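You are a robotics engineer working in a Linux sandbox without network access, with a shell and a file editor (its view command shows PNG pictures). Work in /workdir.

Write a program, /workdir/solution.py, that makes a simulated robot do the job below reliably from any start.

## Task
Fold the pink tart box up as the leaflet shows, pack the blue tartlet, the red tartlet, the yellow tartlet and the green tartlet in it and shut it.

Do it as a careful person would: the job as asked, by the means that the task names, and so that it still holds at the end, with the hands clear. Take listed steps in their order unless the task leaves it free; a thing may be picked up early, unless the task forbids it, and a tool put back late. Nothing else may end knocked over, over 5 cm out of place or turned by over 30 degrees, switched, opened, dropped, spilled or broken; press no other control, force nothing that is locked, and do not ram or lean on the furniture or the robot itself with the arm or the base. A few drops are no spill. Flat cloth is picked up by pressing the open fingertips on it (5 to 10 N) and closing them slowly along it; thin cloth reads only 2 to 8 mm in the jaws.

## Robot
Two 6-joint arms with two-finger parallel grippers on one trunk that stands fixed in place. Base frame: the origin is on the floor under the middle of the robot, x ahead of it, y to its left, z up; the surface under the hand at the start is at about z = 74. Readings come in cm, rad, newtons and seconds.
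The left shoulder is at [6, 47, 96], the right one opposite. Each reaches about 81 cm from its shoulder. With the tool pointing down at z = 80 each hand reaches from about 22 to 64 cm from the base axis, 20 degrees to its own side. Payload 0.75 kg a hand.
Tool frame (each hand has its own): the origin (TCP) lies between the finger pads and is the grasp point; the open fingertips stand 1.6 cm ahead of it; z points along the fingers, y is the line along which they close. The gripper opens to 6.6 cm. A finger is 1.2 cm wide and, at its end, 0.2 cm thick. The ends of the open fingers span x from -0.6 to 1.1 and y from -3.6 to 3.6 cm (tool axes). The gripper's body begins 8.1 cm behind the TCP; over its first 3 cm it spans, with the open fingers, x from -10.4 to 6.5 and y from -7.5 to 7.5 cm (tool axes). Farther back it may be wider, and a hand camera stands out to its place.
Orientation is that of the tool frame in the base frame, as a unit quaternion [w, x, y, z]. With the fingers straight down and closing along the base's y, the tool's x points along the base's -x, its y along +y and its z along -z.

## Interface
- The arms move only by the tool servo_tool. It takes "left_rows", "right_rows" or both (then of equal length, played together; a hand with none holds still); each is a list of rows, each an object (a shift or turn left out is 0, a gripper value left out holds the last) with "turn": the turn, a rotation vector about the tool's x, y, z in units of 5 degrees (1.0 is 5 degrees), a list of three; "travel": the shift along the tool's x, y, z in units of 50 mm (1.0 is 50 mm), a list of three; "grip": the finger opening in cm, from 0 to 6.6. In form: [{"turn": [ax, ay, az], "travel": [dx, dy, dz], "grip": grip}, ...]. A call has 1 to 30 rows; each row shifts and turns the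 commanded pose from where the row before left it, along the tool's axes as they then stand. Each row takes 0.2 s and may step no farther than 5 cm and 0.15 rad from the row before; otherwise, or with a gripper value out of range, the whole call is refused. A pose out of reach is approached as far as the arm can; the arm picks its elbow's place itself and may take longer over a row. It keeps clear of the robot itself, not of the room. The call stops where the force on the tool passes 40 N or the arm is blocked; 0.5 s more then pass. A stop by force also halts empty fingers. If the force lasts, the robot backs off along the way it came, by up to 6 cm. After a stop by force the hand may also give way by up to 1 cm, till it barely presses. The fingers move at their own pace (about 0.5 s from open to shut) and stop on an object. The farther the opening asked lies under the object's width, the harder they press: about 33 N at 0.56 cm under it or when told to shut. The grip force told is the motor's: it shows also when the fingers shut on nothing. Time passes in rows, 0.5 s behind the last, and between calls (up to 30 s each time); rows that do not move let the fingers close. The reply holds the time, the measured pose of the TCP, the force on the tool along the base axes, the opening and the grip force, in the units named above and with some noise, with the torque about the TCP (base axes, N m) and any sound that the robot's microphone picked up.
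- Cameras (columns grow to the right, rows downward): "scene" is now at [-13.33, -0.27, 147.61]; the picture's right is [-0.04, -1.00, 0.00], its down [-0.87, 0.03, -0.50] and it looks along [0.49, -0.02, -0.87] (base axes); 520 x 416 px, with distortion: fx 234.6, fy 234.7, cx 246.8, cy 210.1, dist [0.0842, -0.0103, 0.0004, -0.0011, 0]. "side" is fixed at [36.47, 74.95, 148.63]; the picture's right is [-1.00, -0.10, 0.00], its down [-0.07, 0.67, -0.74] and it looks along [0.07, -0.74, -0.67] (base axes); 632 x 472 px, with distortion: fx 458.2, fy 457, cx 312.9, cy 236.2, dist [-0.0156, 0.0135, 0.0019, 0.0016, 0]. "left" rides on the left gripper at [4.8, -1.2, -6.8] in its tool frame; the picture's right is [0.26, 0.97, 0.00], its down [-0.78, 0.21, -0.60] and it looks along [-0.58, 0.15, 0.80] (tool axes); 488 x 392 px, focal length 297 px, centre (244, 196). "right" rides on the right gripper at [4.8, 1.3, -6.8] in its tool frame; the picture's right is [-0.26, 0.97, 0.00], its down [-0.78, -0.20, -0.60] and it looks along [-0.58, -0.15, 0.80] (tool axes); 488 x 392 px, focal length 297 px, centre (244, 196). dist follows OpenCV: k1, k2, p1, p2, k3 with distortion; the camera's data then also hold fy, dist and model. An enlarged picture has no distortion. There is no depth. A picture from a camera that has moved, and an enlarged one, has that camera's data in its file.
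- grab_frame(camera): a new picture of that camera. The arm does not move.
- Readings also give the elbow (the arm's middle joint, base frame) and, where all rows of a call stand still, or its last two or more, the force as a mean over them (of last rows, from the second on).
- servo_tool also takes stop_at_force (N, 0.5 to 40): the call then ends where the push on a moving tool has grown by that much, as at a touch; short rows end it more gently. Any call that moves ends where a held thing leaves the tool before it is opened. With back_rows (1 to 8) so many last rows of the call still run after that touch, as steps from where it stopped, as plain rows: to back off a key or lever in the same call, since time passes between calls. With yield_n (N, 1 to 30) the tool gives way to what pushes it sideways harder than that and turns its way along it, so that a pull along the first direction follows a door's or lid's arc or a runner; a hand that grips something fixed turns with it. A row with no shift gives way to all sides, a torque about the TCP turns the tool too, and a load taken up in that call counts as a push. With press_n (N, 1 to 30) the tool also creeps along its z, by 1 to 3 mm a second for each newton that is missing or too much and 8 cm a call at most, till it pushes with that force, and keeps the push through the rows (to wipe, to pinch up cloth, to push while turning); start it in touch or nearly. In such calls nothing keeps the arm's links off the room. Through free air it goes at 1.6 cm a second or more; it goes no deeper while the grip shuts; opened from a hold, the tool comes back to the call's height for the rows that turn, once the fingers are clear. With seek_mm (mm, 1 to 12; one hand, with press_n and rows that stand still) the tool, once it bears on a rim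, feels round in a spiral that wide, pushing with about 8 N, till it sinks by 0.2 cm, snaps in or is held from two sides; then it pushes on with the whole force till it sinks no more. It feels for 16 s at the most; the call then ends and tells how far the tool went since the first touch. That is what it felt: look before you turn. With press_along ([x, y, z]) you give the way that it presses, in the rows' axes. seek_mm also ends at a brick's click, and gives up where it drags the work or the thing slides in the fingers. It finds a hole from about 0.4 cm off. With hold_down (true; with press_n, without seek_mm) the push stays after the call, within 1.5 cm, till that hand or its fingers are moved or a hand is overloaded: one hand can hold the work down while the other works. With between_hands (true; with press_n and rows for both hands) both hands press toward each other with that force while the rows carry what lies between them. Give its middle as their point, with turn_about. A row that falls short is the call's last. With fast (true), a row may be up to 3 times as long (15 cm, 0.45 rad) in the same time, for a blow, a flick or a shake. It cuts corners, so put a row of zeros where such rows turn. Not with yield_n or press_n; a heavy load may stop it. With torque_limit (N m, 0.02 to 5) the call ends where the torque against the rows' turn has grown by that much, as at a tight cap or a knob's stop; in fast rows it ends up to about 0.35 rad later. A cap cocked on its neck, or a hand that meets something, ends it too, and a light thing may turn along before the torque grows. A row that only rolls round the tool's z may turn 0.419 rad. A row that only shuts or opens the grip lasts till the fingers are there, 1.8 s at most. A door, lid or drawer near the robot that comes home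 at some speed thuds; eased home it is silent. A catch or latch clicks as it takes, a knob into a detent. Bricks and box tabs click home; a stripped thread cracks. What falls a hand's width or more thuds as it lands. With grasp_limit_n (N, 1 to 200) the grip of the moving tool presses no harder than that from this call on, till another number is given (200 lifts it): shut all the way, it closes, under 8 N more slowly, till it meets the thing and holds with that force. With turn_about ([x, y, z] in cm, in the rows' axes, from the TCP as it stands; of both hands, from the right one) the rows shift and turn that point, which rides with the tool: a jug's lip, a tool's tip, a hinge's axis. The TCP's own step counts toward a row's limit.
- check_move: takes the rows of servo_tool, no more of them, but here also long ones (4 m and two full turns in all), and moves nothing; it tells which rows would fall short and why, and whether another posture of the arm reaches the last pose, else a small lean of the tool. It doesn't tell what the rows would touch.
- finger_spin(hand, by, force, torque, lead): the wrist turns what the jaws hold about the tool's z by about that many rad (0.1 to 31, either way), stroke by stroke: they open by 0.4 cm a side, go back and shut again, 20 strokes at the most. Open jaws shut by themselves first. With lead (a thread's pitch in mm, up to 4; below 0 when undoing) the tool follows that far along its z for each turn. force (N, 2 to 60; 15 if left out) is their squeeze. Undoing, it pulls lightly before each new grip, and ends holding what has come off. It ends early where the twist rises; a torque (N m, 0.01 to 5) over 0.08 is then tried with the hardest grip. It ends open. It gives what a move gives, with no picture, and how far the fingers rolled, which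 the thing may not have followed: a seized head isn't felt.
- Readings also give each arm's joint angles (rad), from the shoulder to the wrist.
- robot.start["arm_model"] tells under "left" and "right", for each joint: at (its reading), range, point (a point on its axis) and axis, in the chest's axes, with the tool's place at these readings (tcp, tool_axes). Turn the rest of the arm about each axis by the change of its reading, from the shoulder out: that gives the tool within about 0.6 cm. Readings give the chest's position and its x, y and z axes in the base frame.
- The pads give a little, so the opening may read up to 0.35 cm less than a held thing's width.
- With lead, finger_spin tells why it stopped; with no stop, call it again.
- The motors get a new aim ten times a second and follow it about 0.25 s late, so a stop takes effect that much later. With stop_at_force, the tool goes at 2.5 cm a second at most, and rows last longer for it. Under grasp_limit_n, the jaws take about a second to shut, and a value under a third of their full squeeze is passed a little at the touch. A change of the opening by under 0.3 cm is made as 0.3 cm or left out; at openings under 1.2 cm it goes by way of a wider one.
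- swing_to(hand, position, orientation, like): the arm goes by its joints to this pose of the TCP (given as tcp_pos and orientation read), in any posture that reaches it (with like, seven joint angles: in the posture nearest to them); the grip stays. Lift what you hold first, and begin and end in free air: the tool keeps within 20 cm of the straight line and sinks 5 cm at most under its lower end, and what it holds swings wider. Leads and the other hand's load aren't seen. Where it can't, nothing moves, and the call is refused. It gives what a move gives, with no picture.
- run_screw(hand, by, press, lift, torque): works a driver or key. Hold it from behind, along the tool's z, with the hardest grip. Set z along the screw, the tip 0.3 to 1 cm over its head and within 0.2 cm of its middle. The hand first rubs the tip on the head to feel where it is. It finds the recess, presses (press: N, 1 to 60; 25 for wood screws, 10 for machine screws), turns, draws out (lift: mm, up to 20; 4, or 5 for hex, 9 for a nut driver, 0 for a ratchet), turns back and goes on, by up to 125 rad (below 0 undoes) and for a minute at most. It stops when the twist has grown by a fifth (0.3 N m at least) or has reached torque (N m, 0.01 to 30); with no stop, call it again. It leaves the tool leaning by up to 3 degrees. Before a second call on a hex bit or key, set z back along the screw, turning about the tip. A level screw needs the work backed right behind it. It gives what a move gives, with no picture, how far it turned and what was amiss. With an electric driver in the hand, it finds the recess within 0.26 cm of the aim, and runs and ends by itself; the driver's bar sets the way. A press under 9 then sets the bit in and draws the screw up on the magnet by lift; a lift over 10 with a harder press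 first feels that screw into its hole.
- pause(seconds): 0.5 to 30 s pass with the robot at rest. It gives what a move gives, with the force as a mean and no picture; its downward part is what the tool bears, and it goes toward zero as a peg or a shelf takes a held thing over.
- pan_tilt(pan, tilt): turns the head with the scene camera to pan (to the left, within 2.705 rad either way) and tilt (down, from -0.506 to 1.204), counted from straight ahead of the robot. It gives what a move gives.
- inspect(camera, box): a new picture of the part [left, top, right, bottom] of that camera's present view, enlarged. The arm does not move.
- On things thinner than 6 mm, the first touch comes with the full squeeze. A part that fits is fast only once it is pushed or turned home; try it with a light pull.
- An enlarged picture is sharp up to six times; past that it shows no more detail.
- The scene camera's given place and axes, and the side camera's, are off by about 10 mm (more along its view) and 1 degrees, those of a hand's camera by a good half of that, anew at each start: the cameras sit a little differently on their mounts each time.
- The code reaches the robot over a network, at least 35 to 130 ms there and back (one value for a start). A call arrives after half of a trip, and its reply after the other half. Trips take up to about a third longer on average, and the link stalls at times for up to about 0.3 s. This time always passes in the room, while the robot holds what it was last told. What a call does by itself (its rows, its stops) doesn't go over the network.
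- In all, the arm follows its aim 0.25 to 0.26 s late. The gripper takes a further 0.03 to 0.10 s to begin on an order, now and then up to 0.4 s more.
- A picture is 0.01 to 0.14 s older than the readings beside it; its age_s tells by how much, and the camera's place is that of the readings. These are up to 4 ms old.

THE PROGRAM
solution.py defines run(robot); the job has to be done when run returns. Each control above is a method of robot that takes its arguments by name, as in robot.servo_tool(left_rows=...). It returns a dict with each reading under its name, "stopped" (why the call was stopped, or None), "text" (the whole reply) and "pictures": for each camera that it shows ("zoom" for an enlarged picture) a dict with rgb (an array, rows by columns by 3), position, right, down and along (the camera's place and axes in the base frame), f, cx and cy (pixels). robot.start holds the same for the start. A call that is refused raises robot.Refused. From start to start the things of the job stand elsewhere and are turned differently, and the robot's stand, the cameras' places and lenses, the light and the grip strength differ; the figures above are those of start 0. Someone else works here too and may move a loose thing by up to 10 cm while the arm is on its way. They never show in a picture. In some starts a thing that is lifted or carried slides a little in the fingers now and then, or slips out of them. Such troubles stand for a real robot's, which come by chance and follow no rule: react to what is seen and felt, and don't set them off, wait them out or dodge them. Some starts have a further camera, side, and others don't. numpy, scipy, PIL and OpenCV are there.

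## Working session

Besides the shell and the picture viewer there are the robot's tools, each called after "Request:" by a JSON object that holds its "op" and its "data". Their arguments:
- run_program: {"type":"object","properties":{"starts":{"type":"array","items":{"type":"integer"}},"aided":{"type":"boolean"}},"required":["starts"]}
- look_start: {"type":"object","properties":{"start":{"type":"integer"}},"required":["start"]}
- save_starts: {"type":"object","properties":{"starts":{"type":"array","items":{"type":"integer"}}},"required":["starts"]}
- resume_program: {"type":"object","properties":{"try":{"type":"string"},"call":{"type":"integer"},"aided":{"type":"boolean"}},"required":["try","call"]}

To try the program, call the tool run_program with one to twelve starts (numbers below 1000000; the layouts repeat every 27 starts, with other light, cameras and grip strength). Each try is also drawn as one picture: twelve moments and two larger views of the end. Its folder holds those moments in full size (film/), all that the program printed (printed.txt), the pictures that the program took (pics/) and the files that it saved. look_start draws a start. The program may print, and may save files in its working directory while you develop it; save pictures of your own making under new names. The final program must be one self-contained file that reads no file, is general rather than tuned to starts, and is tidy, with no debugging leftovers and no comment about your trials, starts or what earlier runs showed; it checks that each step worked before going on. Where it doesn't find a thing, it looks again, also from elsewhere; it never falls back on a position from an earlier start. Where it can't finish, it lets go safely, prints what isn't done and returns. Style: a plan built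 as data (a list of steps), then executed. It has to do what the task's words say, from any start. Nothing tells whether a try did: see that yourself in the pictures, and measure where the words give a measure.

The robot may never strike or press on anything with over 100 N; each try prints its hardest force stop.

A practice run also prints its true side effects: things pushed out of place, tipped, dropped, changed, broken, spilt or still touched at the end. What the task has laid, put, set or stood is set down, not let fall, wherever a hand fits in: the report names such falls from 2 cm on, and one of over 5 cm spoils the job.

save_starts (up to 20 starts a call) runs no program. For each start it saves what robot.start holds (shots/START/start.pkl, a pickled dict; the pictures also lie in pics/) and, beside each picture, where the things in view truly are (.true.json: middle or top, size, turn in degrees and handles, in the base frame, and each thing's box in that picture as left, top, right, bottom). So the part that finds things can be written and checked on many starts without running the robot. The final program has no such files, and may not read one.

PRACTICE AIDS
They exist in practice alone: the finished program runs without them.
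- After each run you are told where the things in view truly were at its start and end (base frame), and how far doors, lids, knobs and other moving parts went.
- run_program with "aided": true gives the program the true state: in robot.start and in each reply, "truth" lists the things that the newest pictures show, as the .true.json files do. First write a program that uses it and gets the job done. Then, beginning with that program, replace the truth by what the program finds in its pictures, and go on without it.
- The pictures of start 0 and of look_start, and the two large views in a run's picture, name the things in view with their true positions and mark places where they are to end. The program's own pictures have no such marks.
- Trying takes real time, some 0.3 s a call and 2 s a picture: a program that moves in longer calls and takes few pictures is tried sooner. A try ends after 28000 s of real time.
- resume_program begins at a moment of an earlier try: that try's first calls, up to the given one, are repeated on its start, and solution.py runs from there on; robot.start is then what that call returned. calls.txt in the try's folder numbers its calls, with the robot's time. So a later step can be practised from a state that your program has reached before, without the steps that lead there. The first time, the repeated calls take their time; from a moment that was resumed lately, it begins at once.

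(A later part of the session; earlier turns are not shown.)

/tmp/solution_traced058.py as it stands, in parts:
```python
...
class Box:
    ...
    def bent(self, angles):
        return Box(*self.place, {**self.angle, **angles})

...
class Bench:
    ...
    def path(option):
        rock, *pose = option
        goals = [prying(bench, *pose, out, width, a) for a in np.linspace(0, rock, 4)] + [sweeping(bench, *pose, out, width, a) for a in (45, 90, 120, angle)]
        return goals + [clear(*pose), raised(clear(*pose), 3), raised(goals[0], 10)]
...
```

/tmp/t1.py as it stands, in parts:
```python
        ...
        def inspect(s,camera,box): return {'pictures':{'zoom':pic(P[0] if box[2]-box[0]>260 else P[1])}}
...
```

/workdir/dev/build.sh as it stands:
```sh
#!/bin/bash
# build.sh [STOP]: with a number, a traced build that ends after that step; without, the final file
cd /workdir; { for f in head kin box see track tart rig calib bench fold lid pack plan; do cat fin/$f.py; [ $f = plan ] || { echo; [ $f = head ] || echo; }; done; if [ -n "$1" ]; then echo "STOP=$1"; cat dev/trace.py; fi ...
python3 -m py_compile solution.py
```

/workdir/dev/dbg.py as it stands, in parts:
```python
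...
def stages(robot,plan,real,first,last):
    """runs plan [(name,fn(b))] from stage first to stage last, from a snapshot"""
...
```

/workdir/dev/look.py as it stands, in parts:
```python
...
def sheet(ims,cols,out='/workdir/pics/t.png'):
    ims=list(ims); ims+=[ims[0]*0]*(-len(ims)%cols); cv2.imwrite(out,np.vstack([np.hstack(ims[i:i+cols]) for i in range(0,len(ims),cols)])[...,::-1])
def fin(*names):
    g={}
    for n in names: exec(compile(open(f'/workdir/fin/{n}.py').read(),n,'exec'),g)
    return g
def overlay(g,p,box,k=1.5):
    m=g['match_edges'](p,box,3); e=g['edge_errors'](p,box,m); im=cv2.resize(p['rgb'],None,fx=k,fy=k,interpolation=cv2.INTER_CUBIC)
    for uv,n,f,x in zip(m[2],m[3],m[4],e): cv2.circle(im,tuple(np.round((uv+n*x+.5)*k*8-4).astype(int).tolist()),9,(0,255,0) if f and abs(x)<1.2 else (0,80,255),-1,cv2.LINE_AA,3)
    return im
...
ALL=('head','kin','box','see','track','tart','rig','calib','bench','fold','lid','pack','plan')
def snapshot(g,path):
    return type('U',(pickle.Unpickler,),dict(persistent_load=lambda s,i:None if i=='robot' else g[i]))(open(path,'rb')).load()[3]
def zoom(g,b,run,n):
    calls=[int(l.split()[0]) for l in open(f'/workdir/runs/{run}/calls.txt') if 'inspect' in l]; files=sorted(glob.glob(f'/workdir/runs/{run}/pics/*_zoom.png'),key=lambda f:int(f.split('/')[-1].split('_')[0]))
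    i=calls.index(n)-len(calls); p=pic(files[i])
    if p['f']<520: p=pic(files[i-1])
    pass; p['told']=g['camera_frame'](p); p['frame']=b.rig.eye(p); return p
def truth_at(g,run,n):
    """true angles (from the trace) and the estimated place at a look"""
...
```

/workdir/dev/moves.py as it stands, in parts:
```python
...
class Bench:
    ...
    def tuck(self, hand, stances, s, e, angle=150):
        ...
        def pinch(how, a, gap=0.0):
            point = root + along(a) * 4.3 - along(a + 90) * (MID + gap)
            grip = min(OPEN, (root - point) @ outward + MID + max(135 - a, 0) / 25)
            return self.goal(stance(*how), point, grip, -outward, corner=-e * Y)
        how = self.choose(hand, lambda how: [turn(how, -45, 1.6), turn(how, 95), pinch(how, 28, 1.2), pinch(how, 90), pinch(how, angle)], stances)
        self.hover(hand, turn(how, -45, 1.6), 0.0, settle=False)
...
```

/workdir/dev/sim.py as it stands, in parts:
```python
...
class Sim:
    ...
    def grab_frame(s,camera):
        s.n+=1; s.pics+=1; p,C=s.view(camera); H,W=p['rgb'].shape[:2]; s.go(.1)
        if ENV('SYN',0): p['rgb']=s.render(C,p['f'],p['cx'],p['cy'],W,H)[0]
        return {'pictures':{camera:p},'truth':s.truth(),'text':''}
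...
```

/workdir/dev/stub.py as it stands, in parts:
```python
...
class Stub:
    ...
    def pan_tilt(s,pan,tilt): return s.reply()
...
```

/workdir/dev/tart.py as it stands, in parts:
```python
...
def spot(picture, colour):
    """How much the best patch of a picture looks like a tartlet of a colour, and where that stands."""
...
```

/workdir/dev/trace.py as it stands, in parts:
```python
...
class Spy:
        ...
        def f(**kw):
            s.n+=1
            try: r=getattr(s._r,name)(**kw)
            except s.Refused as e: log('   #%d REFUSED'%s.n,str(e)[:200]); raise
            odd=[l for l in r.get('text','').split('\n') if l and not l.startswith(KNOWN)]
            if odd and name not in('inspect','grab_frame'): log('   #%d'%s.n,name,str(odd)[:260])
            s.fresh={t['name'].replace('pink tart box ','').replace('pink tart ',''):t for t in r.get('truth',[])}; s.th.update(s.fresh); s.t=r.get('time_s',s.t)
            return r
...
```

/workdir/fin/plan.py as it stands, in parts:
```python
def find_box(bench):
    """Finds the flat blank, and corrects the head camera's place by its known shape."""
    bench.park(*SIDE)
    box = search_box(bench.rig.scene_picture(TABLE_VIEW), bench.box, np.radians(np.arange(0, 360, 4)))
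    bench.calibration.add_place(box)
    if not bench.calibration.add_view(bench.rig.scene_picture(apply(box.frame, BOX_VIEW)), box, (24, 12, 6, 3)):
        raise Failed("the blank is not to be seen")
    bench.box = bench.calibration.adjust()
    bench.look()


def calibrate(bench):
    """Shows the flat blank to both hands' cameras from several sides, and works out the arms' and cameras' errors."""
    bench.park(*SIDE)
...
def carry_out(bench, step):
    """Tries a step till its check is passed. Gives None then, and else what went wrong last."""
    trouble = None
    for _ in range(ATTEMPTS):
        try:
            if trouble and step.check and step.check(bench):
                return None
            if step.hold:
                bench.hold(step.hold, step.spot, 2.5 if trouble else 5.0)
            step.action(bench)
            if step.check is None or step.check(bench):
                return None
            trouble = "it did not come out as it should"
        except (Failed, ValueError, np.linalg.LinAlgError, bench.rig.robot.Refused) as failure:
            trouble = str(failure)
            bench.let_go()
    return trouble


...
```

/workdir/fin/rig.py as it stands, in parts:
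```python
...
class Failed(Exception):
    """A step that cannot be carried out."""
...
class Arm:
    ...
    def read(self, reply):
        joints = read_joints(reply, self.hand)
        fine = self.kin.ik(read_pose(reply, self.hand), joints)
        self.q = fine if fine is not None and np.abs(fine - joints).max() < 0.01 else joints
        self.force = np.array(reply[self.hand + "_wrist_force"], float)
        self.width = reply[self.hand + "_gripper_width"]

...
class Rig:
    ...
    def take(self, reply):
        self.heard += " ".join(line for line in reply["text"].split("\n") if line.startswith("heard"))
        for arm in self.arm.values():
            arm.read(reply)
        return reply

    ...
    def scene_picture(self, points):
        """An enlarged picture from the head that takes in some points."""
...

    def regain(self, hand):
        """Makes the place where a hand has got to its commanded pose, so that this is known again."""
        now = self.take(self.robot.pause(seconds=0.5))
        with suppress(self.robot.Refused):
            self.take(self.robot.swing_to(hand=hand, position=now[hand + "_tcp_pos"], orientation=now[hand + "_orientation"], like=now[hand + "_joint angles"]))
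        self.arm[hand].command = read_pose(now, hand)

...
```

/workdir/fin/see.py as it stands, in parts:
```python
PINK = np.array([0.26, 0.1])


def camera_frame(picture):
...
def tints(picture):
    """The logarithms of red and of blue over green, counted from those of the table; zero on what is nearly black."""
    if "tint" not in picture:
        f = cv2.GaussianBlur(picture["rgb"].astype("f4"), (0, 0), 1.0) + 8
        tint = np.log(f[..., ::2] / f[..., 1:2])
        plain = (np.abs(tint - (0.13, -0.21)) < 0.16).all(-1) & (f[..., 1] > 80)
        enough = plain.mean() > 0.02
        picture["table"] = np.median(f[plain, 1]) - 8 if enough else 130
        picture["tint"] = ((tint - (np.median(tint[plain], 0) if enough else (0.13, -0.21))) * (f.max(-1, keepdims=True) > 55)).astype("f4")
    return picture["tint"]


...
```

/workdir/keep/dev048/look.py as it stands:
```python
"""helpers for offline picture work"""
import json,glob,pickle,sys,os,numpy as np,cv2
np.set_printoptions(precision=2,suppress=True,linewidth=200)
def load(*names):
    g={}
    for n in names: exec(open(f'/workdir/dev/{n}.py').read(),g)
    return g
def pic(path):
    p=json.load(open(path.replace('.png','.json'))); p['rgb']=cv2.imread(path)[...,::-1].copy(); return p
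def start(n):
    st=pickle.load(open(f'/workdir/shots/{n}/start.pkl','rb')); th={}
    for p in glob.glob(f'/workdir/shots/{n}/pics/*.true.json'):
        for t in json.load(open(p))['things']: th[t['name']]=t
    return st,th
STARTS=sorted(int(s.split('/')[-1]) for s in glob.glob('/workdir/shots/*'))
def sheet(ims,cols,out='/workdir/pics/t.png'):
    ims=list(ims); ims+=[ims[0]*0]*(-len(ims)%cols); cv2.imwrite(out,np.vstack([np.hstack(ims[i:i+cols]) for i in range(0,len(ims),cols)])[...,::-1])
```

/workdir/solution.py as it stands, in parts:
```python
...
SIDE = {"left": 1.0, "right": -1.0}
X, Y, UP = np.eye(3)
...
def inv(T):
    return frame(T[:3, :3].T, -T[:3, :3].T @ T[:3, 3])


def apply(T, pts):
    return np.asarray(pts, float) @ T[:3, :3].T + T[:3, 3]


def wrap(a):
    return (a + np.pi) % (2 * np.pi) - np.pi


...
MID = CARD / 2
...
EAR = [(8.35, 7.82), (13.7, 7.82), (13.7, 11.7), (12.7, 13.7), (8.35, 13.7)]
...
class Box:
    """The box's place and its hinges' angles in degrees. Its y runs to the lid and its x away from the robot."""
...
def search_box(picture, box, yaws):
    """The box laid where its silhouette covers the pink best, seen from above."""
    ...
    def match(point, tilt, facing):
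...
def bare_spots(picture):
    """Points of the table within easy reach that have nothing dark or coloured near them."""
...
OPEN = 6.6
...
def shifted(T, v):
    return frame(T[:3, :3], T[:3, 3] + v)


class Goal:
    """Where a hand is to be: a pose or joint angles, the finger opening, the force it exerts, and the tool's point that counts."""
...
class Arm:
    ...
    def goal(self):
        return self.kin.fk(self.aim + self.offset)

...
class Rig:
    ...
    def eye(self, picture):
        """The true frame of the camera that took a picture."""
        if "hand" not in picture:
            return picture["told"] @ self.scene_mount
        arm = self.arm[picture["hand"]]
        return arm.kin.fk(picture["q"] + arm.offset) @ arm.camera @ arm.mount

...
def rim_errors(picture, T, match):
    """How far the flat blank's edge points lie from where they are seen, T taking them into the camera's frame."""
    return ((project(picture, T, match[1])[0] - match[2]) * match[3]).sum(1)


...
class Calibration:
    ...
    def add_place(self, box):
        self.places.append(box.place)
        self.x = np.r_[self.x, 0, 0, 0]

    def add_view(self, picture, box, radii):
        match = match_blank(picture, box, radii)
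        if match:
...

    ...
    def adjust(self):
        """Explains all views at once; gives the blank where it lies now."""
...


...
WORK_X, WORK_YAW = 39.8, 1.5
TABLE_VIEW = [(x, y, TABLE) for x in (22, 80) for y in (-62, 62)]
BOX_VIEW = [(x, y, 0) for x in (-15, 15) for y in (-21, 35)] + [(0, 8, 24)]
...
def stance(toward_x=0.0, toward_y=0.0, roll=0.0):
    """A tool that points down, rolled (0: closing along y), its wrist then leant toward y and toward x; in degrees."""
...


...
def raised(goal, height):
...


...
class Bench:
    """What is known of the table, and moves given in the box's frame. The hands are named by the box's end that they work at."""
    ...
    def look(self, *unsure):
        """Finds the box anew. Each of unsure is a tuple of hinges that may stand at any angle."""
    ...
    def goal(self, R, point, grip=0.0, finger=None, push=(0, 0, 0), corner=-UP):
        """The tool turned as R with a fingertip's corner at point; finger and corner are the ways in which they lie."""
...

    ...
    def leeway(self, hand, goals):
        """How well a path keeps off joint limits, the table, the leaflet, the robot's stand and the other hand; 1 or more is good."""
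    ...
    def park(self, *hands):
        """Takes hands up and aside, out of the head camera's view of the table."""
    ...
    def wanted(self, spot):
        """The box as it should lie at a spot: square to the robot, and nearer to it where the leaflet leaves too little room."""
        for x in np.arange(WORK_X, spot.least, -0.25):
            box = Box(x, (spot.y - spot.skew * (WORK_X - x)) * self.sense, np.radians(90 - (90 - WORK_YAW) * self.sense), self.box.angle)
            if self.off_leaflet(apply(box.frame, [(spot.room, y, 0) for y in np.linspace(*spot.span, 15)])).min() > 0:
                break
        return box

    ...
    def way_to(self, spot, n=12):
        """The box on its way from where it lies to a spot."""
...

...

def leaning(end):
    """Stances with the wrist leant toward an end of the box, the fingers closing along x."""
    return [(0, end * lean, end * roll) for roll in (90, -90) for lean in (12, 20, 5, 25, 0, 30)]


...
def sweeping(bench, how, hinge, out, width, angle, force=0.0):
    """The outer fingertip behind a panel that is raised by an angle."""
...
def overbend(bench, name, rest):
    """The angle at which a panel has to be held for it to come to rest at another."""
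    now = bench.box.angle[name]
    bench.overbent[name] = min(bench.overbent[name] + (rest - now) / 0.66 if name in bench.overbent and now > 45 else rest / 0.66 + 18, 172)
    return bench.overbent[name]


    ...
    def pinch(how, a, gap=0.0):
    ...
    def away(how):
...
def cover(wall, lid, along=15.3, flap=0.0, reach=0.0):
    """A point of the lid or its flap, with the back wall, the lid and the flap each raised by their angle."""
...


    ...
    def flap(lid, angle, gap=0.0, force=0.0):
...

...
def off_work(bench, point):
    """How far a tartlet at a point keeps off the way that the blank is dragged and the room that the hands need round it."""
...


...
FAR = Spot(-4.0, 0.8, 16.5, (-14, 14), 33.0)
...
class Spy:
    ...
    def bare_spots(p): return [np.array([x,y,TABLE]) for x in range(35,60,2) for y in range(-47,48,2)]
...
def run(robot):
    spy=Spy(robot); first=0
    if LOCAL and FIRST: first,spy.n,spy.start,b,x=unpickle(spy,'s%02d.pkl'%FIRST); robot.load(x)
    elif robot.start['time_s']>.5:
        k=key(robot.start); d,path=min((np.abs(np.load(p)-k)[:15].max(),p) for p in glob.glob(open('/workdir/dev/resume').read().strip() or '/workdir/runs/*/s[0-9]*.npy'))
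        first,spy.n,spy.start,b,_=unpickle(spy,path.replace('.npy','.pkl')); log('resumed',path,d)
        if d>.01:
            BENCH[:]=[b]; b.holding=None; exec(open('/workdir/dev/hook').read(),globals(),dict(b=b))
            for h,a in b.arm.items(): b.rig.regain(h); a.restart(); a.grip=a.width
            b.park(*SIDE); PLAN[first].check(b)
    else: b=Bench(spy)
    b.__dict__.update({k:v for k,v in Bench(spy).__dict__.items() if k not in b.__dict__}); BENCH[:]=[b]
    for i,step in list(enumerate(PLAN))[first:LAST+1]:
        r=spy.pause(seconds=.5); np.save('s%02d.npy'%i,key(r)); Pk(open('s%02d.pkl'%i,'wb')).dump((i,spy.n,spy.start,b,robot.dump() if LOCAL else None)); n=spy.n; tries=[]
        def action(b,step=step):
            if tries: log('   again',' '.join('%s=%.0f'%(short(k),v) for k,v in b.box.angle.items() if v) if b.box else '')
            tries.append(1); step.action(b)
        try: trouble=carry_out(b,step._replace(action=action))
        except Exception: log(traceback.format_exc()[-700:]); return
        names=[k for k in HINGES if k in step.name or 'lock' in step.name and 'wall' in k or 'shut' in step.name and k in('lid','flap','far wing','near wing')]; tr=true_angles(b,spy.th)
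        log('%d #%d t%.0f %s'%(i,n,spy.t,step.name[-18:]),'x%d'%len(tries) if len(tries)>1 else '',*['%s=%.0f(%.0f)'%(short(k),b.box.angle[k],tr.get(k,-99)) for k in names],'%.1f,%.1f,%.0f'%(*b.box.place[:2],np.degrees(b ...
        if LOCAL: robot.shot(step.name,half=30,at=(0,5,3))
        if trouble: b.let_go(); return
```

```bash
cd /workdir; cat > /tmp/a.py <<'EOF'
import sys; sys.path.insert(0,'/workdir/dev')
from look import *
g=fin(*ALL); ims=[]
for run,ns in (('058_start23',(287,289,290,306,308)),('058_start47',(315,317,333))):
    b=snapshot(g,f'/workdir/runs/{run}/s08.pkl')
    for n in ns:
        place,true=truth_at(g,run,n); p=zoom(g,b,run,n); box=g['Box'](*place,{**b.box.angle,'near front ear':89})
        box=g['fit_box'](p,box,{})[0]; names=('near front ear',)
        fits=[g['fit_box'](p,box.bent({names[0]:a}),{names[0]:6},.02,(8,3)) for a in (0,90,120)]
        out=g['scan_hinges'](p,box,names); out2=g['fit_box'](p,out,{k:3 for k in g['HINGES'] if out.angle[k]},.5,(6,3))[0]
        print(run,n,true[names[0]],round(out.angle[names[0]]),round(out2.angle[names[0]]),[(round(f.angle[names[0]]),round(g['merit'](v),1)) for f,v in fits],'ns',round(box.angle['near side']),true['near side'])
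    ims.append(overlay(g,p,out2,2.5)[200:900,100:900])
sheet(ims,2)
EOF
python3 /tmp/a.py
```

```text
058_start23 287 92.0 94 94 [(-1, np.float64(174.5)), (94, np.float64(183.0)), (123, np.float64(175.8))] ns 91 89.0
058_start23 289 92.0 95 94 [(-1, np.float64(187.7)), (94, np.float64(196.6)), (123, np.float64(187.5))] ns 91 89.0
058_start23 290 92.0 94 94 [(-2, np.float64(190.3)), (94, np.float64(197.5)), (123, np.float64(189.5))] ns 91 89.0
058_start23 306 93.0 95 95 [(-1, np.float64(191.6)), (95, np.float64(204.3)), (120, np.float64(194.0))] ns 91 90.0
058_start23 308 93.0 95 95 [(-1, np.float64(200.9)), (95, np.float64(210.1)), (120, np.float64(202.6))] ns 91 90.0
058_start47 315 92.0 94 94 [(-2, np.float64(197.7)), (94, np.float64(206.9)), (120, np.float64(196.0))] ns 88 88.0
058_start47 317 92.0 94 94 [(-2, np.float64(211.4)), (94, np.float64(219.4)), (119, np.float64(208.1))] ns 88 88.0
058_start47 333 93.0 95 95 [(-1, np.float64(197.2)), (95, np.float64(205.4)), (118, np.float64(196.8))] ns 88 88.0
```

View /workdir/pics/t.png

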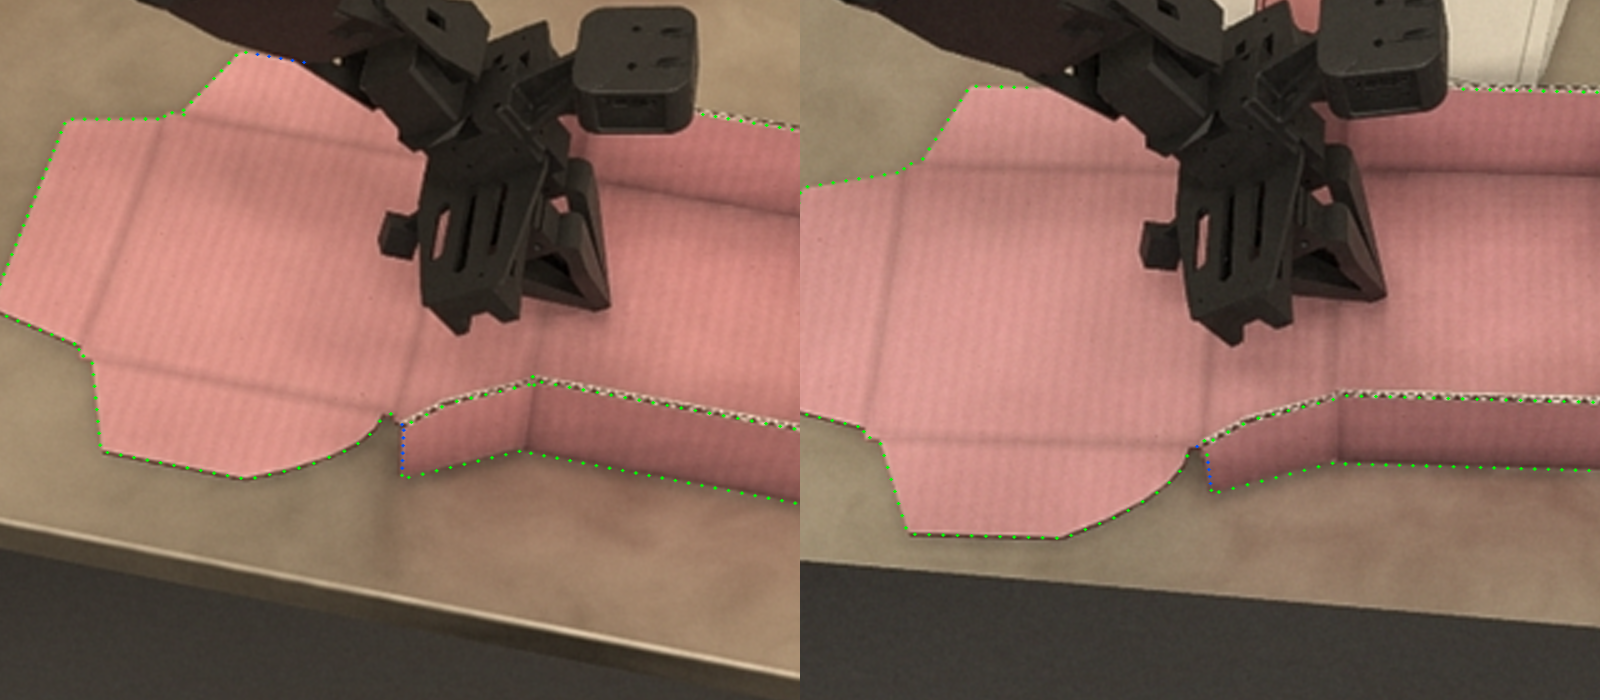

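```bash
cd /workdir; python3 - <<'EOF'
def sub(f,a,b):
    s=open(f).read(); assert s.count(a)==1,(f,a); open(f,'w').write(s.replace(a,b))
sub('fin/plan.py','''def find_box(bench):
    """Finds the flat blank, and corrects the head camera's place by its known shape."""
    bench.park(*SIDE)
    box = search_box(bench.rig.scene_picture(TABLE_VIEW), bench.box, np.radians(np.arange(0, 360, 4)))
    bench.calibration.add_place(box)
    if not bench.calibration.add_view(bench.rig.scene_picture(apply(box.frame, BOX_VIEW)), box, (24, 12, 6, 3)):
        raise Failed("the blank is not to be seen")
    bench.box = bench.calibration.adjust()
    bench.look()
''','''def find_box(bench):
    """Finds the flat blank, turning the head where it is not in view, and corrects the head camera's place by its known shape."""
    bench.park(*SIDE)
    for pan, tilt in ((0, 1.0), (0.25, 1.1), (-0.25, 1.1), (0, 1.1)):
        box = search_box(bench.rig.scene_picture(TABLE_VIEW), bench.box, np.radians(np.arange(0, 360, 4)))
        bench.calibration.add_place(box)
        if bench.calibration.add_view(bench.rig.scene_picture(apply(box.frame, BOX_VIEW)), box, (24, 12, 6, 3)):
            bench.box = bench.calibration.adjust()
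            bench.look()
            return
        bench.rig.turn_head(pan, tilt)
    raise Failed("the blank is not to be seen")
''')
sub('fin/rig.py','''    def regain(self, hand):''','''    def turn_head(self, pan, tilt):
        self.take(self.robot.pan_tilt(pan=pan, tilt=tilt))
        self.scene = self.robot.grab_frame(camera="scene")["pictures"]["scene"]

    def regain(self, hand):''')
sub('fin/plan.py','except (Failed, ValueError, np.linalg.LinAlgError, bench.rig.robot.Refused) as failure:','except (Failed, ValueError, IndexError, cv2.error, bench.rig.robot.Refused) as failure:')
EOF
cat > dev/lint.py <<'EOF'
import ast,re,sys
src=open('/workdir/solution.py').read(); t=ast.parse(src)
used=[n.id for n in ast.walk(t) if isinstance(n,ast.Name) and isinstance(n.ctx,ast.Load)]+[n.attr for n in ast.walk(t) if isinstance(n,ast.Attribute) and isinstance(n.ctx,ast.Load)]
for n in ast.walk(t):
    if isinstance(n,(ast.Import,ast.ImportFrom)):
        for a in n.names:
            if (a.asname or a.name) not in used: print('unused import',a.name)
    if isinstance(n,(ast.FunctionDef,ast.ClassDef)) and n.name not in used and not n.name.startswith('__') and n.name!='run': print('unused def',n.name)
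    if isinstance(n,ast.Attribute) and isinstance(n.ctx,ast.Store) and n.attr not in used: print('unused attr',n.attr)
    if isinstance(n,ast.FunctionDef):
        loads={m.id for m in ast.walk(n) if isinstance(m,ast.Name) and isinstance(m.ctx,ast.Load)}
        for m in ast.walk(n):
            if isinstance(m,ast.Name) and isinstance(m.ctx,ast.Store) and m.id not in loads and m.id!='_': print('unused local',n.name,m.id)
        for a in n.args.args:
            if a.arg not in loads and a.arg not in('self','_'): print('unused arg',n.name,a.arg)
for n in t.body:
    if isinstance(n,ast.Assign):
        for m in ast.walk(n.targets[0]):
            if isinstance(m,ast.Name) and m.id not in used: print('unused const',m.id)
L=src.split('\n'); print(len(L),'lines; longest',max(map(len,L)),'; over 140:',sum(len(l)>140 for l in L),'; over 150:',sum(len(l)>150 for l in L))
for i,l in enumerate(L):
    if re.match(r'(def|class) ',l) and (L[i-1] or L[i-2] or not L[i-3]): print('blank lines before',i+1,l[:40])
EOF
dev/build.sh; python3 dev/lint.py
```

```text
1891 lines; longest 165 ; over 140: 19 ; over 150: 9
```

```bash
cd /workdir; awk 'length>136{print FILENAME":"FNR": "$0}' fin/*.py
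```

```text
fin/bench.py:166:         vias = [[Goal(shifted(inner, (dx, dy * SIDE[hand], dz)), goal.grip)] for dx, dy, dz in ((0, 7, 0), (0, 12, 3), (-5, 10, 3), (5, 10, 3))]
fin/bench.py:222:             box = Box(x, (spot.y - spot.skew * (WORK_X - x)) * self.sense, np.radians(90 - (90 - WORK_YAW) * self.sense), self.box.angle)
fin/bench.py:252:         points = {self.front: product((0, 5, -5), [-4.5]) if flat else [(0, 1)], self.back: product((0, 5, -5) if flat else [0], (22, 18))}
fin/bench.py:267:                 stages.append([raised(goals[0], 1), goals[0], goals[0]] + rest + [Goal(goal.at, 0.0, push) for goal in goals[:n]] + rest + [raised(goals[n - 1], 1)])
fin/box.py:52:           **{f"{way} side": Panel("base", (s * 8.16, 0), s * X, np.array(band(2.855, -7.82, 7.82)) + (s * 11.015, 0)) for way, s in WAYS.items()},
fin/box.py:53:           **{f"{way} {end} ear": Panel(f"{way} side", (0, e * 7.82), e * Y, np.array(EAR) * (s, e)) for way, s in WAYS.items() for end, e in ENDS.items()},
fin/calib.py:52:         return np.concatenate([rim_errors(picture, inv(self.rig.eye(picture)) @ boxes[i].frame, match) / 2 for picture, match, i in self.views] + [x])
fin/fold.py:15:     """Lifts a flat panel's edge: slides one fingertip up to it, bears on the other behind the hinge, and rocks the hand with a growing pinch."""
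fin/fold.py:27:         for pinch, angles in ((3.5, [0] * 6 + [*np.linspace(0.5, 4, 8)]), (5.5, np.linspace(5, 11, 5)), (hardest, np.linspace(13, angle, 10))):
fin/fold.py:54:     bench.overbent[name] = min(bench.overbent[name] + (rest - now) / 0.66 if name in bench.overbent and now > 45 else rest / 0.66 + 18, 172)
fin/fold.py:68:         goals = [prying(bench, *pose, out, width, a) for a in np.linspace(0, rock, 4)] + [sweeping(bench, *pose, out, width, a) for a in (45, 90, 120, angle)]
fin/fold.py:101:         return bench.goal(stance(*how), point, min(OPEN, (root - point) @ outward + MID + max(135 - a, 0) / 25), -outward, corner=-e * Y)
fin/fold.py:128:     how = bench.choose(hand, lambda how: [prying(bench, how, panel.root, -Y, panel.width, a) for a in (0, 16, 31)], [(x, 0, 0) for x in (0, -10, 10)])
fin/fold.py:186:     """Presses on the wall top while the pinch is eased, till the tabs click. Gives the side to which the fingers slid off, if they did."""
fin/fold.py:213:     how = bench.choose(hand, lambda how: [pressing(bench, how, y), pressing(bench, how, y, 1.5), away(how)], [(-30, 15, -90), (-30, 20, -90), (-35, 20, -90)])
fin/lid.py:17:     return bench.goal(stance(0, np.degrees(np.arctan2(-way[2], way[1])), 0), upper, np.linalg.norm(way), -Y, normal * force - Y * backing, np.zeros(3))
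fin/lid.py:83:         return bench.goal(stance(0, -56, 90), cover(90, lid, 15.3, angle, 3.2) - normal * (MID + gap), 5.0, corner=Y, push=normal * force)
fin/lid.py:89:     bench.run(guide, [Goal(), Goal(shifted(T, UP * 1.5)), Goal(shifted(T, UP * 2.5 + outward * 6)), Goal(shifted(T, UP * 7.5 + outward * 7)),
fin/lid.py:93:     bench.rig.run([{hand: over(79, 5), guide: flap(75, 100, 0.3)}, {guide: Goal(shifted(flap(75, 100).at, UP * 1.5 + outward * 5))}], 1.0, rows=4)
fin/pack.py:33:     """Finds all tartlets anew, with the hands' cameras too where the head's does not show one. One that fell may show only its crust."""
fin/pack.py:70:     return min([off_blank(box, point) - 3.8 for box in bench.way_to(FAR)] + [off_blank(bench.wanted(spot), point) - 5.8 for spot in (FAR, NEAR, NEAR_WING)])
fin/pack.py:141:     spots = [p for p in bare_spots(overview) if off_work(bench, p) > 1.5 and bench.off_leaflet([p])[0] > 8 and all(np.linalg.norm(p - o) > 8.5 for o in others)]
fin/pack.py:245:         picks = range(-150, 151, 30) if tilt == 180 else [np.degrees(wrap(np.radians(facing + 90 - 90 * sign) - np.arctan2(way[1], way[0])))]
fin/plan.py:31:         stage = {hand: next((goal for goal in goals if bench.leeway(hand, [goal]).min() > 0.5), None) for hand, goals in options.items()}
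fin/plan.py:98:     Step("fold up the front wall", raise_front, partial(stands, ranges={"front wall": (35, 95), "inner wall": (-20, 120)}), IN_TRAY, NEAR),
fin/plan.py:104:          partial(crease, name="flap", role="back", stances=[(x, 0, roll) for roll in (0, 180) for x in (0, 10, 20)], places=(3, 0), rest=55.5, force=2.0),
fin/rig.py:136:         picture = dict(self.robot.inspect(camera="scene", box=np.r_[middle - half, middle + half].astype(int).tolist())["pictures"]["zoom"])
fin/rig.py:148:             self.take(self.robot.swing_to(hand=hand, position=now[hand + "_tcp_pos"], orientation=now[hand + "_orientation"], like=now[hand + "_joint angles"]))
fin/rig.py:152:         """Runs one list of (joints, grip, push) for each hand, all of one length. Takes the move up again where it was only interrupted."""
fin/see.py:24:         picture["tint"] = ((tint - (np.median(tint[plain], 0) if enough else (0.13, -0.21))) * (f.max(-1, keepdims=True) > 55)).astype("f4")
fin/track.py:88:     fits = [fit_box(picture, start, dict.fromkeys(names + ears, 6), 0.02, (8, 3)) for start in starts if start is box or start.lowest() > TABLE - 0.7]
```

```bash
cd /workdir; cp -r fin /tmp/fin_before; python3 - <<'EOF'
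def sub(f,a,b):
    f='fin/'+f+'.py'; s=open(f).read(); assert s.count(a)==1,(f,a); open(f,'w').write(s.replace(a,b))
sub('bench','''        vias = [[Goal(shifted(inner, (dx, dy * SIDE[hand], dz)), goal.grip)] for dx, dy, dz in ((0, 7, 0), (0, 12, 3), (-5, 10, 3), (5, 10, 3))]
''','''        vias = [[Goal(shifted(inner, (dx, dy * SIDE[hand], dz)), goal.grip)]
                for dx, dy, dz in ((0, 7, 0), (0, 12, 3), (-5, 10, 3), (5, 10, 3))]
''')
sub('bench','''        for x in np.arange(WORK_X, spot.least, -0.25):
            box = Box(x, (spot.y - spot.skew * (WORK_X - x)) * self.sense, np.radians(90 - (90 - WORK_YAW) * self.sense), self.box.angle)
''','''        yaw = np.radians(90 - (90 - WORK_YAW) * self.sense)
        for x in np.arange(WORK_X, spot.least, -0.25):
            box = Box(x, (spot.y - spot.skew * (WORK_X - x)) * self.sense, yaw, self.box.angle)
''')
sub('bench','''if flat else [(0, 1)], self.back: product(''','''if flat else [(0, 1)],
                  self.back: product(''')
sub('bench','''                stages.append([raised(goals[0], 1), goals[0], goals[0]] + rest + [Goal(goal.at, 0.0, push) for goal in goals[:n]] + rest + [raised(goals[n - 1], 1)])
''','''                dragging = [Goal(goal.at, 0.0, push) for goal in goals[:n]]
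                stages.append([raised(goals[0], 1), goals[0], goals[0]] + rest + dragging + rest + [raised(goals[n - 1], 1)])
''')
sub('box','''(s * 11.015, 0)) for way''','''(s * 11.015, 0))
             for way''')
sub('box','''np.array(EAR) * (s, e)) for way''','''np.array(EAR) * (s, e))
             for way''')
sub('calib','''        return np.concatenate([rim_errors(picture, inv(self.rig.eye(picture)) @ boxes[i].frame, match) / 2 for picture, match, i in self.views] + [x])
''','''        rims = [rim_errors(picture, inv(self.rig.eye(picture)) @ boxes[i].frame, match) / 2 for picture, match, i in self.views]
        return np.concatenate(rims + [x])
''')
sub('fold','''slides one fingertip up to it, bears on the other behind the hinge, and rocks the hand with a growing pinch."""''','''slides one fingertip up to it, bears on the other behind the hinge, and rocks the hand
    with a growing pinch."""''')
sub('fold','''(5.5, np.linspace(5, 11, 5)), (hardest,''','''(5.5, np.linspace(5, 11, 5)),
                              (hardest,''')
sub('fold','''    now = bench.box.angle[name]
    bench.overbent[name] = min(bench.overbent[name] + (rest - now) / 0.66 if name in bench.overbent and now > 45 else rest / 0.66 + 18, 172)
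''','''    now = bench.box.angle[name]
    again = name in bench.overbent and now > 45
    bench.overbent[name] = min(bench.overbent[name] + (rest - now) / SET if again else rest / SET + 18, 172)
''')
sub('fold','''def leaning(end):''','''SET = 0.66


def leaning(end):''')
sub('fold','''"""The angle at which a panel has to be held for it to come to rest at another."""''','''"""The angle at which a panel has to be held for it to come to rest at another; a crease keeps the share SET of a bend."""''')
sub('fold','''np.linspace(0, rock, 4)] + [sweeping(''','''np.linspace(0, rock, 4)]
        goals += [sweeping(''')
sub('fold','''        return bench.goal(stance(*how), point, min(OPEN, (root - point) @ outward + MID + max(135 - a, 0) / 25), -outward, corner=-e * Y)
''','''        grip = min(OPEN, (root - point) @ outward + MID + max(135 - a, 0) / 25)
        return bench.goal(stance(*how), point, grip, -outward, corner=-e * Y)
''')
sub('fold','''for a in (0, 16, 31)], [(x, 0, 0)''','''for a in (0, 16, 31)],
                       [(x, 0, 0)''')
sub('fold','''till the tabs click. Gives the side to which the fingers slid off, if they did."""''','''till the tabs click.
    Gives the side to which the fingers slid off, if they did."""''')
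sub('fold','''away(how)], [(-30, 15, -90)''','''away(how)],
                       [(-30, 15, -90)''')
sub('lid','''    return bench.goal(stance(0, np.degrees(np.arctan2(-way[2], way[1])), 0), upper, np.linalg.norm(way), -Y, normal * force - Y * backing, np.zeros(3))
''','''    R = stance(0, np.degrees(np.arctan2(-way[2], way[1])), 0)
    return bench.goal(R, upper, np.linalg.norm(way), -Y, normal * force - Y * backing, np.zeros(3))
''')
sub('lid','''        return bench.goal(stance(0, -56, 90), cover(90, lid, 15.3, angle, 3.2) - normal * (MID + gap), 5.0, corner=Y, push=normal * force)
''','''        point = cover(90, lid, 15.3, angle, 3.2) - normal * (MID + gap)
        return bench.goal(stance(0, -56, 90), point, 5.0, corner=Y, push=normal * force)
''')
sub('lid','''    bench.run(guide, [Goal(), Goal(shifted(T, UP * 1.5)), Goal(shifted(T, UP * 2.5 + outward * 6)), Goal(shifted(T, UP * 7.5 + outward * 7)),
                      flap(57, rest - 25, 3.0), flap(57, rest, 1.2)], 1.5, rows=2)
''','''    round_flap = [Goal(shifted(T, UP * up + outward * out)) for up, out in ((1.5, 0), (2.5, 6), (7.5, 7))]
    bench.run(guide, [Goal(), *round_flap, flap(57, rest - 25, 3.0), flap(57, rest, 1.2)], 1.5, rows=2)
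''')
sub('lid','''guide: flap(75, 100, 0.3)}, {guide:''','''guide: flap(75, 100, 0.3)},
                   {guide:''')
sub('pack','''does not show one. One that fell may show only its crust."""''','''does not show one.
    One that fell may show only its crust."""''')
sub('pack','''for box in bench.way_to(FAR)] + [off_blank''','''for box in bench.way_to(FAR)]
               + [off_blank''')
sub('pack','''    spots = [p for p in bare_spots(overview) if off_work(bench, p) > 1.5 and''','''    spots = [p for p in bare_spots(overview)
             if off_work(bench, p) > 1.5 and''')
sub('pack','''        picks = range(-150, 151, 30) if tilt == 180 else [np.degrees(wrap(np.radians(facing + 90 - 90 * sign) - np.arctan2(way[1], way[0])))]
''','''        across = np.degrees(wrap(np.radians(facing + 90 - 90 * sign) - np.arctan2(way[1], way[0])))
        picks = range(-150, 151, 30) if tilt == 180 else [across]
''')
sub('plan','''        stage = {hand: next((goal for goal in goals if bench.leeway(hand, [goal]).min() > 0.5), None) for hand, goals in options.items()}
        stage = {hand: goal for hand, goal in stage.items() if goal}
''','''        options = {hand: [goal for goal in goals if bench.leeway(hand, [goal]).min() > 0.5] for hand, goals in options.items()}
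        stage = {hand: goals[0] for hand, goals in options.items() if goals}
''')
sub('plan','''raise_front, partial(stands, ranges={"front wall"''','''raise_front,
         partial(stands, ranges={"front wall"''')
sub('plan','''for x in (0, 10, 20)], places=(3, 0)''','''for x in (0, 10, 20)],
                 places=(3, 0)''')
sub('rig','''        picture = dict(self.robot.inspect(camera="scene", box=np.r_[middle - half, middle + half].astype(int).tolist())["pictures"]["zoom"])
''','''        part = np.r_[middle - half, middle + half].astype(int).tolist()
        picture = dict(self.robot.inspect(camera="scene", box=part)["pictures"]["zoom"])
''')
sub('rig','''orientation=now[hand + "_orientation"], like''','''orientation=now[hand + "_orientation"],
                                          like''')
sub('rig','''all of one length. Takes the move up again where it was only interrupted."""''','''all of one length.
        Takes the move up again where it was only interrupted."""''')
sub('see','''        picture["tint"] = ((tint - (np.median(tint[plain], 0) if enough else (0.13, -0.21))) * (f.max(-1, keepdims=True) > 55)).astype("f4")
''','''        tint = tint - (np.median(tint[plain], 0) if enough else WOOD)
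        picture["tint"] = (tint * (f.max(-1, keepdims=True) > 55)).astype("f4")
''')
sub('see','np.abs(tint - (0.13, -0.21))','np.abs(tint - WOOD)')
sub('see','PINK = np.array([0.26, 0.1])\n','PINK = np.array([0.26, 0.1])\nWOOD = np.array([0.13, -0.21])\n')
sub('track','''0.02, (8, 3)) for start in starts''','''0.02, (8, 3))
            for start in starts''')
EOF
sed -i 's/WOOD/TABLE_TINT/g' fin/see.py; dev/build.sh; python3 dev/lint.py; awk 'length>136{print FILENAME":"FNR": "$0}' fin/*.py
# temporary: head turned away before the first step
dev/build.sh 4; python3 - <<'EOF'
s=open('/workdir/solution.py').read(); s=s.replace("    else: b=Bench(spy)\n","    else: b=Bench(spy); b.rig.turn_head(1.6,0.5)\n"); open('/workdir/solution.py','w').write(s)
EOF
```

```text
1924 lines; longest 136 ; over 140: 0 ; over 150: 0
```

Request:
{"op": "run_program", "data": {"starts": [301], "aided": true}}

```text
start 301: the program ran to its end; ended at 152 s after 103 calls; force stops 0; side effects: none; picture: runs/060_start301/film.png
truly, at the start (base frame, cm): pink tart box middle [39.1, -6.8, 74.1], turned 12.0 degrees; blue tartlet middle [36.3, 34.4, 75.4], turned 40.0 degrees; pink tart box inside top [39.1, -6.6, 74.3], turned 12.0 degrees; red tartlet middle [64.5, 27.7, 75.4], turned 126.0 degrees; yellow tartlet middle [31.5, -34.9, 75.4], turned 177.0 degrees; green tartlet middle [60.1, -18.0, 75.4], turned -158.0 degrees; pink tart box wall top middle [42.2, -20.7, 74.1], turned to -0.0 degrees (shut 90.0, open 0.0); pink tart box inner wall middle [42.8, -23.8, 74.1], turned to -0.0 degrees (shut 90.0, open 0.0); pink tart box front wall middle [41.5, -17.6, 74.1], turned to -0.0 degrees (shut 90.0, open 0.0); pink tart box left front ear middle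 [30.7, -19.7, 74.1], turned to -0.0 degrees (shut 90.0, open 0.0); pink tart box right front ear middle [52.2, -15.0, 74.1], turned to -0.0 degrees (shut 90.0, open 0.0); pink tart box left side middle [28.4, -9.2, 74.1], turned to -0.0 degrees (shut 90.0, open 0.0); pink tart box right side middle [49.9, -4.5, 74.1], turned to -0.0 degrees (shut 90.0, open 0.0); pink tart box lid middle [34.5, 14.2, 74.1], turned to 0.0 degrees (shut 90.0, open 0.0); pink tart box left lid wing middle [24.8, 12.4, 74.1], turned to 0.0 degrees (shut 90.0, open 0.0); pink tart box lid flap middle [32.4, 24.0, 74.1], turned to 0.0 degrees (shut 90.0, open 0.0)
truly, at the end (base frame, cm): pink tart box middle [39.4, -4.6, 74.2], turned 0.0 degrees; blue tartlet middle [35.3, 40.6, 75.4], turned 50.0 degrees; pink tart box inside top [39.4, -4.5, 74.3], turned 0.0 degrees; red tartlet middle [64.5, 27.7, 75.4], turned 126.0 degrees; yellow tartlet middle [31.5, -34.9, 75.4], turned 177.0 degrees; green tartlet middle [60.1, -18.0, 75.4], turned -158.0 degrees; pink tart box lid flap middle [39.4, 26.9, 74.2], turned to 0.2 degrees (shut 90.0, open 0.0); pink tart box inner wall middle [39.4, -22.0, 74.2], turned to -0.0 degrees (shut 90.0, open 0.0); pink tart box left lid wing middle [29.5, 17.2, 74.2], turned to 0.2 degrees (shut 90.0, open 0.0); pink tart box wall top middle [39.4, -18.8, 74.2], turned to -0.0 degrees (shut 90.0, open 0.0); pink tart box lid middle [39.4, 16.9, 74.1], turned to 0.0 degrees (shut 90.0, open 0.0); pink tart box left front ear middle [28.4, -15.4, 74.2], turned to 0.0 degrees (shut 90.0, open 0.0); pink tart box front wall middle [39.4, -15.7, 74.2], turned to 0.0 degrees (shut 90.0, open 0.0); pink tart box right lid wing middle [49.3, 17.2, 74.2],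 turned to 0.2 degrees (shut 90.0, open 0.0); pink tart box right front ear middle [50.4, -15.4, 74.2], turned to 0.0 degrees (shut 90.0, open 0.0); pink tart box left back ear middle [28.4, 6.1, 74.2], turned to 0.0 degrees (shut 90.0, open 0.0)
truly, parts that move: pink tart box wall top turns from 90 (shut) to 0 (open) degrees: -0 at the start, -0 to -0 on the way, -0 at the end; pink tart box inner wall turns from 90 (shut) to 0 (open) degrees: -0 at the start, -0 to -0 on the way, -0 at the end; pink tart box front wall turns from 90 (shut) to 0 (open) degrees: -0 at the start, -0 to -0 on the way, 0 at the end; pink tart box left front ear turns from 90 (shut) to 0 (open) degrees: -0 at the start, -0 to -0 on the way, 0 at the end; pink tart box right front ear turns from 90 (shut) to 0 (open) degrees: -0 at the start, -0 to -0 on the way, 0 at the end; pink tart box left side turns from 90 (shut) to 0 (open) degrees: -0 at the start, -0 to 0.1 on the way, 0.1 at the end; pink tart box right side turns from 90 (shut) to 0 (open) degrees: -0 at the start, -0 to -0 on the way, 0 at the end; pink tart box lid turns from 90 (shut) to 0 (open) degrees: 0 at the start, 0 to 0 on the way, 0 at the end
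```

```bash
cd /workdir; cat runs/060_start301/log.txt; head -30 runs/060_start301/calls.txt | tr '\n' ';'; grep -E "adjust|look" runs/060_start301/trace.txt | cut -c1-200 | head -24; dev/build.sh 99
```

```text
0 #3 t12 find the blank  39.8,-5.6,13 
1 #13 t50 calibrate the arms  39.3,-6.3,13 
   plan blue [35.5 34.5] 0.93 left 0 0 0 [35. 41.] 1s
2 #36 t81 ets out of the way  39.3,-6.3,13 
3 #64 t115 y the blank square  39.5,-4.1,1 
4 #81 t152  at the work place  39.5,-4.1,1 
1 2.2 s pan_tilt;2 2.3 s grab_frame;3 3.4 s pause;4 5.9 s servo_tool;5 8.5 s servo_tool;6 8.6 s inspect;7 9.3 s inspect;8 11.6 s pan_tilt;9 11.7 s grab_frame;10 11.8 s inspect;11 12.5 s inspect;12 12.8 s inspect;13 14.1 s pause;14 14.2 s inspect;15 14.5 s inspect;16 18.1 s servo_tool;17 18.2 s grab_frame;18 18.4 s grab_frame;19 22.5 s servo_tool;20 22.6 s grab_frame;21 22.9 s grab_frame;22 28.0 s servo_tool;23 28.1 s grab_frame;24 28.4 s grab_frame;25 34.4 s servo_tool;26 34.5 s grab_frame;27 34.8 s grab_frame;28 41.5 s servo_tool;29 41.6 s grab_frame;30 41.9 s grab_frame;   adjust 1 rms 0.35 [0. 0. 0. 0. 0. 0.] [0. 0. 0. 0. 0. 0.] [-0.   -0.25 -0.98  0.32  0.2  -0.12]
#12 look 39.8,-5.6,13.0 v194/38 err 0.72,1.18,1.0   0.1s
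#14 look 39.8,-5.6,13.0 v192/35 err 0.73,1.19,1.0   0.2s
   adjust 4 rms 0.35 [ 0.01  0.04 -0.07 -2.67  0.41  0.5 ] [ 1.42  0.1  -0.06 -0.93 -2.11 -0.92] [ 0.29  0.39 -1.23  0.3   0.4   0.14]
   adjust 6 rms 0.37 [ 0.39 -0.15 -0.37 -2.89  1.1   1.01] [ 1.31  0.08 -0.08 -0.91 -2.31 -1.35] [ 0.49  0.2  -1.15  0.31  0.31 -0.04]
   adjust 8 rms 0.38 [ 0.9  -0.18 -0.14 -2.94  0.71  1.97] [ 1.14  0.01 -0.12 -0.85 -1.97 -1.99] [ 1.11  0.32 -1.2   0.31  0.04 -0.51]
   adjust 10 rms 0.43 [ 0.88 -0.27  0.03 -2.87  0.66  1.76] [ 1.2   0.04 -0.13 -0.84 -1.98 -1.78] [ 0.98  0.38 -1.22  0.31  0.1  -0.4 ]
   adjust 12 rms 0.47 [ 0.86 -0.12 -0.16 -2.87  0.7   1.71] [ 1.13  0.08 -0.19 -0.86 -1.96 -1.84] [ 1.01  0.29 -1.18  0.31  0.12 -0.38]
#34 look 39.3,-6.3,13.2 v194/24 err 0.21,0.50,1.2   0.2s
#38 look 39.3,-6.3,13.3 v194/23 err 0.21,0.49,1.3   0.2s
#40 look 39.3,-6.3,13.3 v191/33 err 0.23,0.48,1.3   0.2s
#63 look 39.3,-6.3,13.3 v191/38 err 0.21,0.50,1.3   0.3s
#65 look 39.3,-6.3,13.3 v194/34 err 0.21,0.49,1.3   0.2s
#72 look 39.3,-6.3,13.3 v126/17 err 0.21,0.48,1.3   0.2s
#74 look 40.0,-3.9,5.6 v160/28 err 0.17,0.47,0.6   0.2s
#76 look 39.5,-4.1,0.8 v149/26 err 0.11,0.45,0.8   0.2s
#80 look 39.5,-4.1,0.8 v220/24 err 0.12,0.46,0.8   0.1s
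#82 look 39.5,-4.1,0.8 v216/34 err 0.11,0.46,0.8   0.1s
   adjust 15 rms 0.46 [ 0.83 -0.04 -0.22 -2.85  0.7   1.72] [ 1.11  0.19 -0.31 -0.85 -1.9  -1.85] [ 0.9   0.29 -1.16  0.33  0.18 -0.42]
   adjust 17 rms 0.48 [ 0.84 -0.16 -0.01 -2.93  0.61  1.72] [ 1.21  0.3  -0.38 -0.86 -1.97 -1.72] [ 0.8   0.3  -1.17  0.32  0.17 -0.41]
   adjust 19 rms 0.51 [ 0.92 -0.22  0.07 -2.91  0.56  1.85] [ 1.22  0.15 -0.24 -0.87 -1.96 -1.77] [ 0.91  0.35 -1.19  0.32  0.14 -0.47]
   adjust 21 rms 0.54 [ 0.88 -0.12 -0.06 -2.88  0.6   1.66] [ 1.14  0.15 -0.21 -0.85 -1.97 -1.74] [ 0.84  0.3  -1.18  0.31  0.22 -0.35]
   adjust 23 rms 0.58 [ 0.89 -0.15 -0.03 -2.87  0.63  1.59] [ 1.14  0.11 -0.14 -0.81 -2.01 -1.64] [ 0.73  0.36 -1.19  0.32  0.27 -0.26]
#102 look 39.5,-4.1,0.7 v220/38 err 0.09,0.47,0.7   0.2s
```

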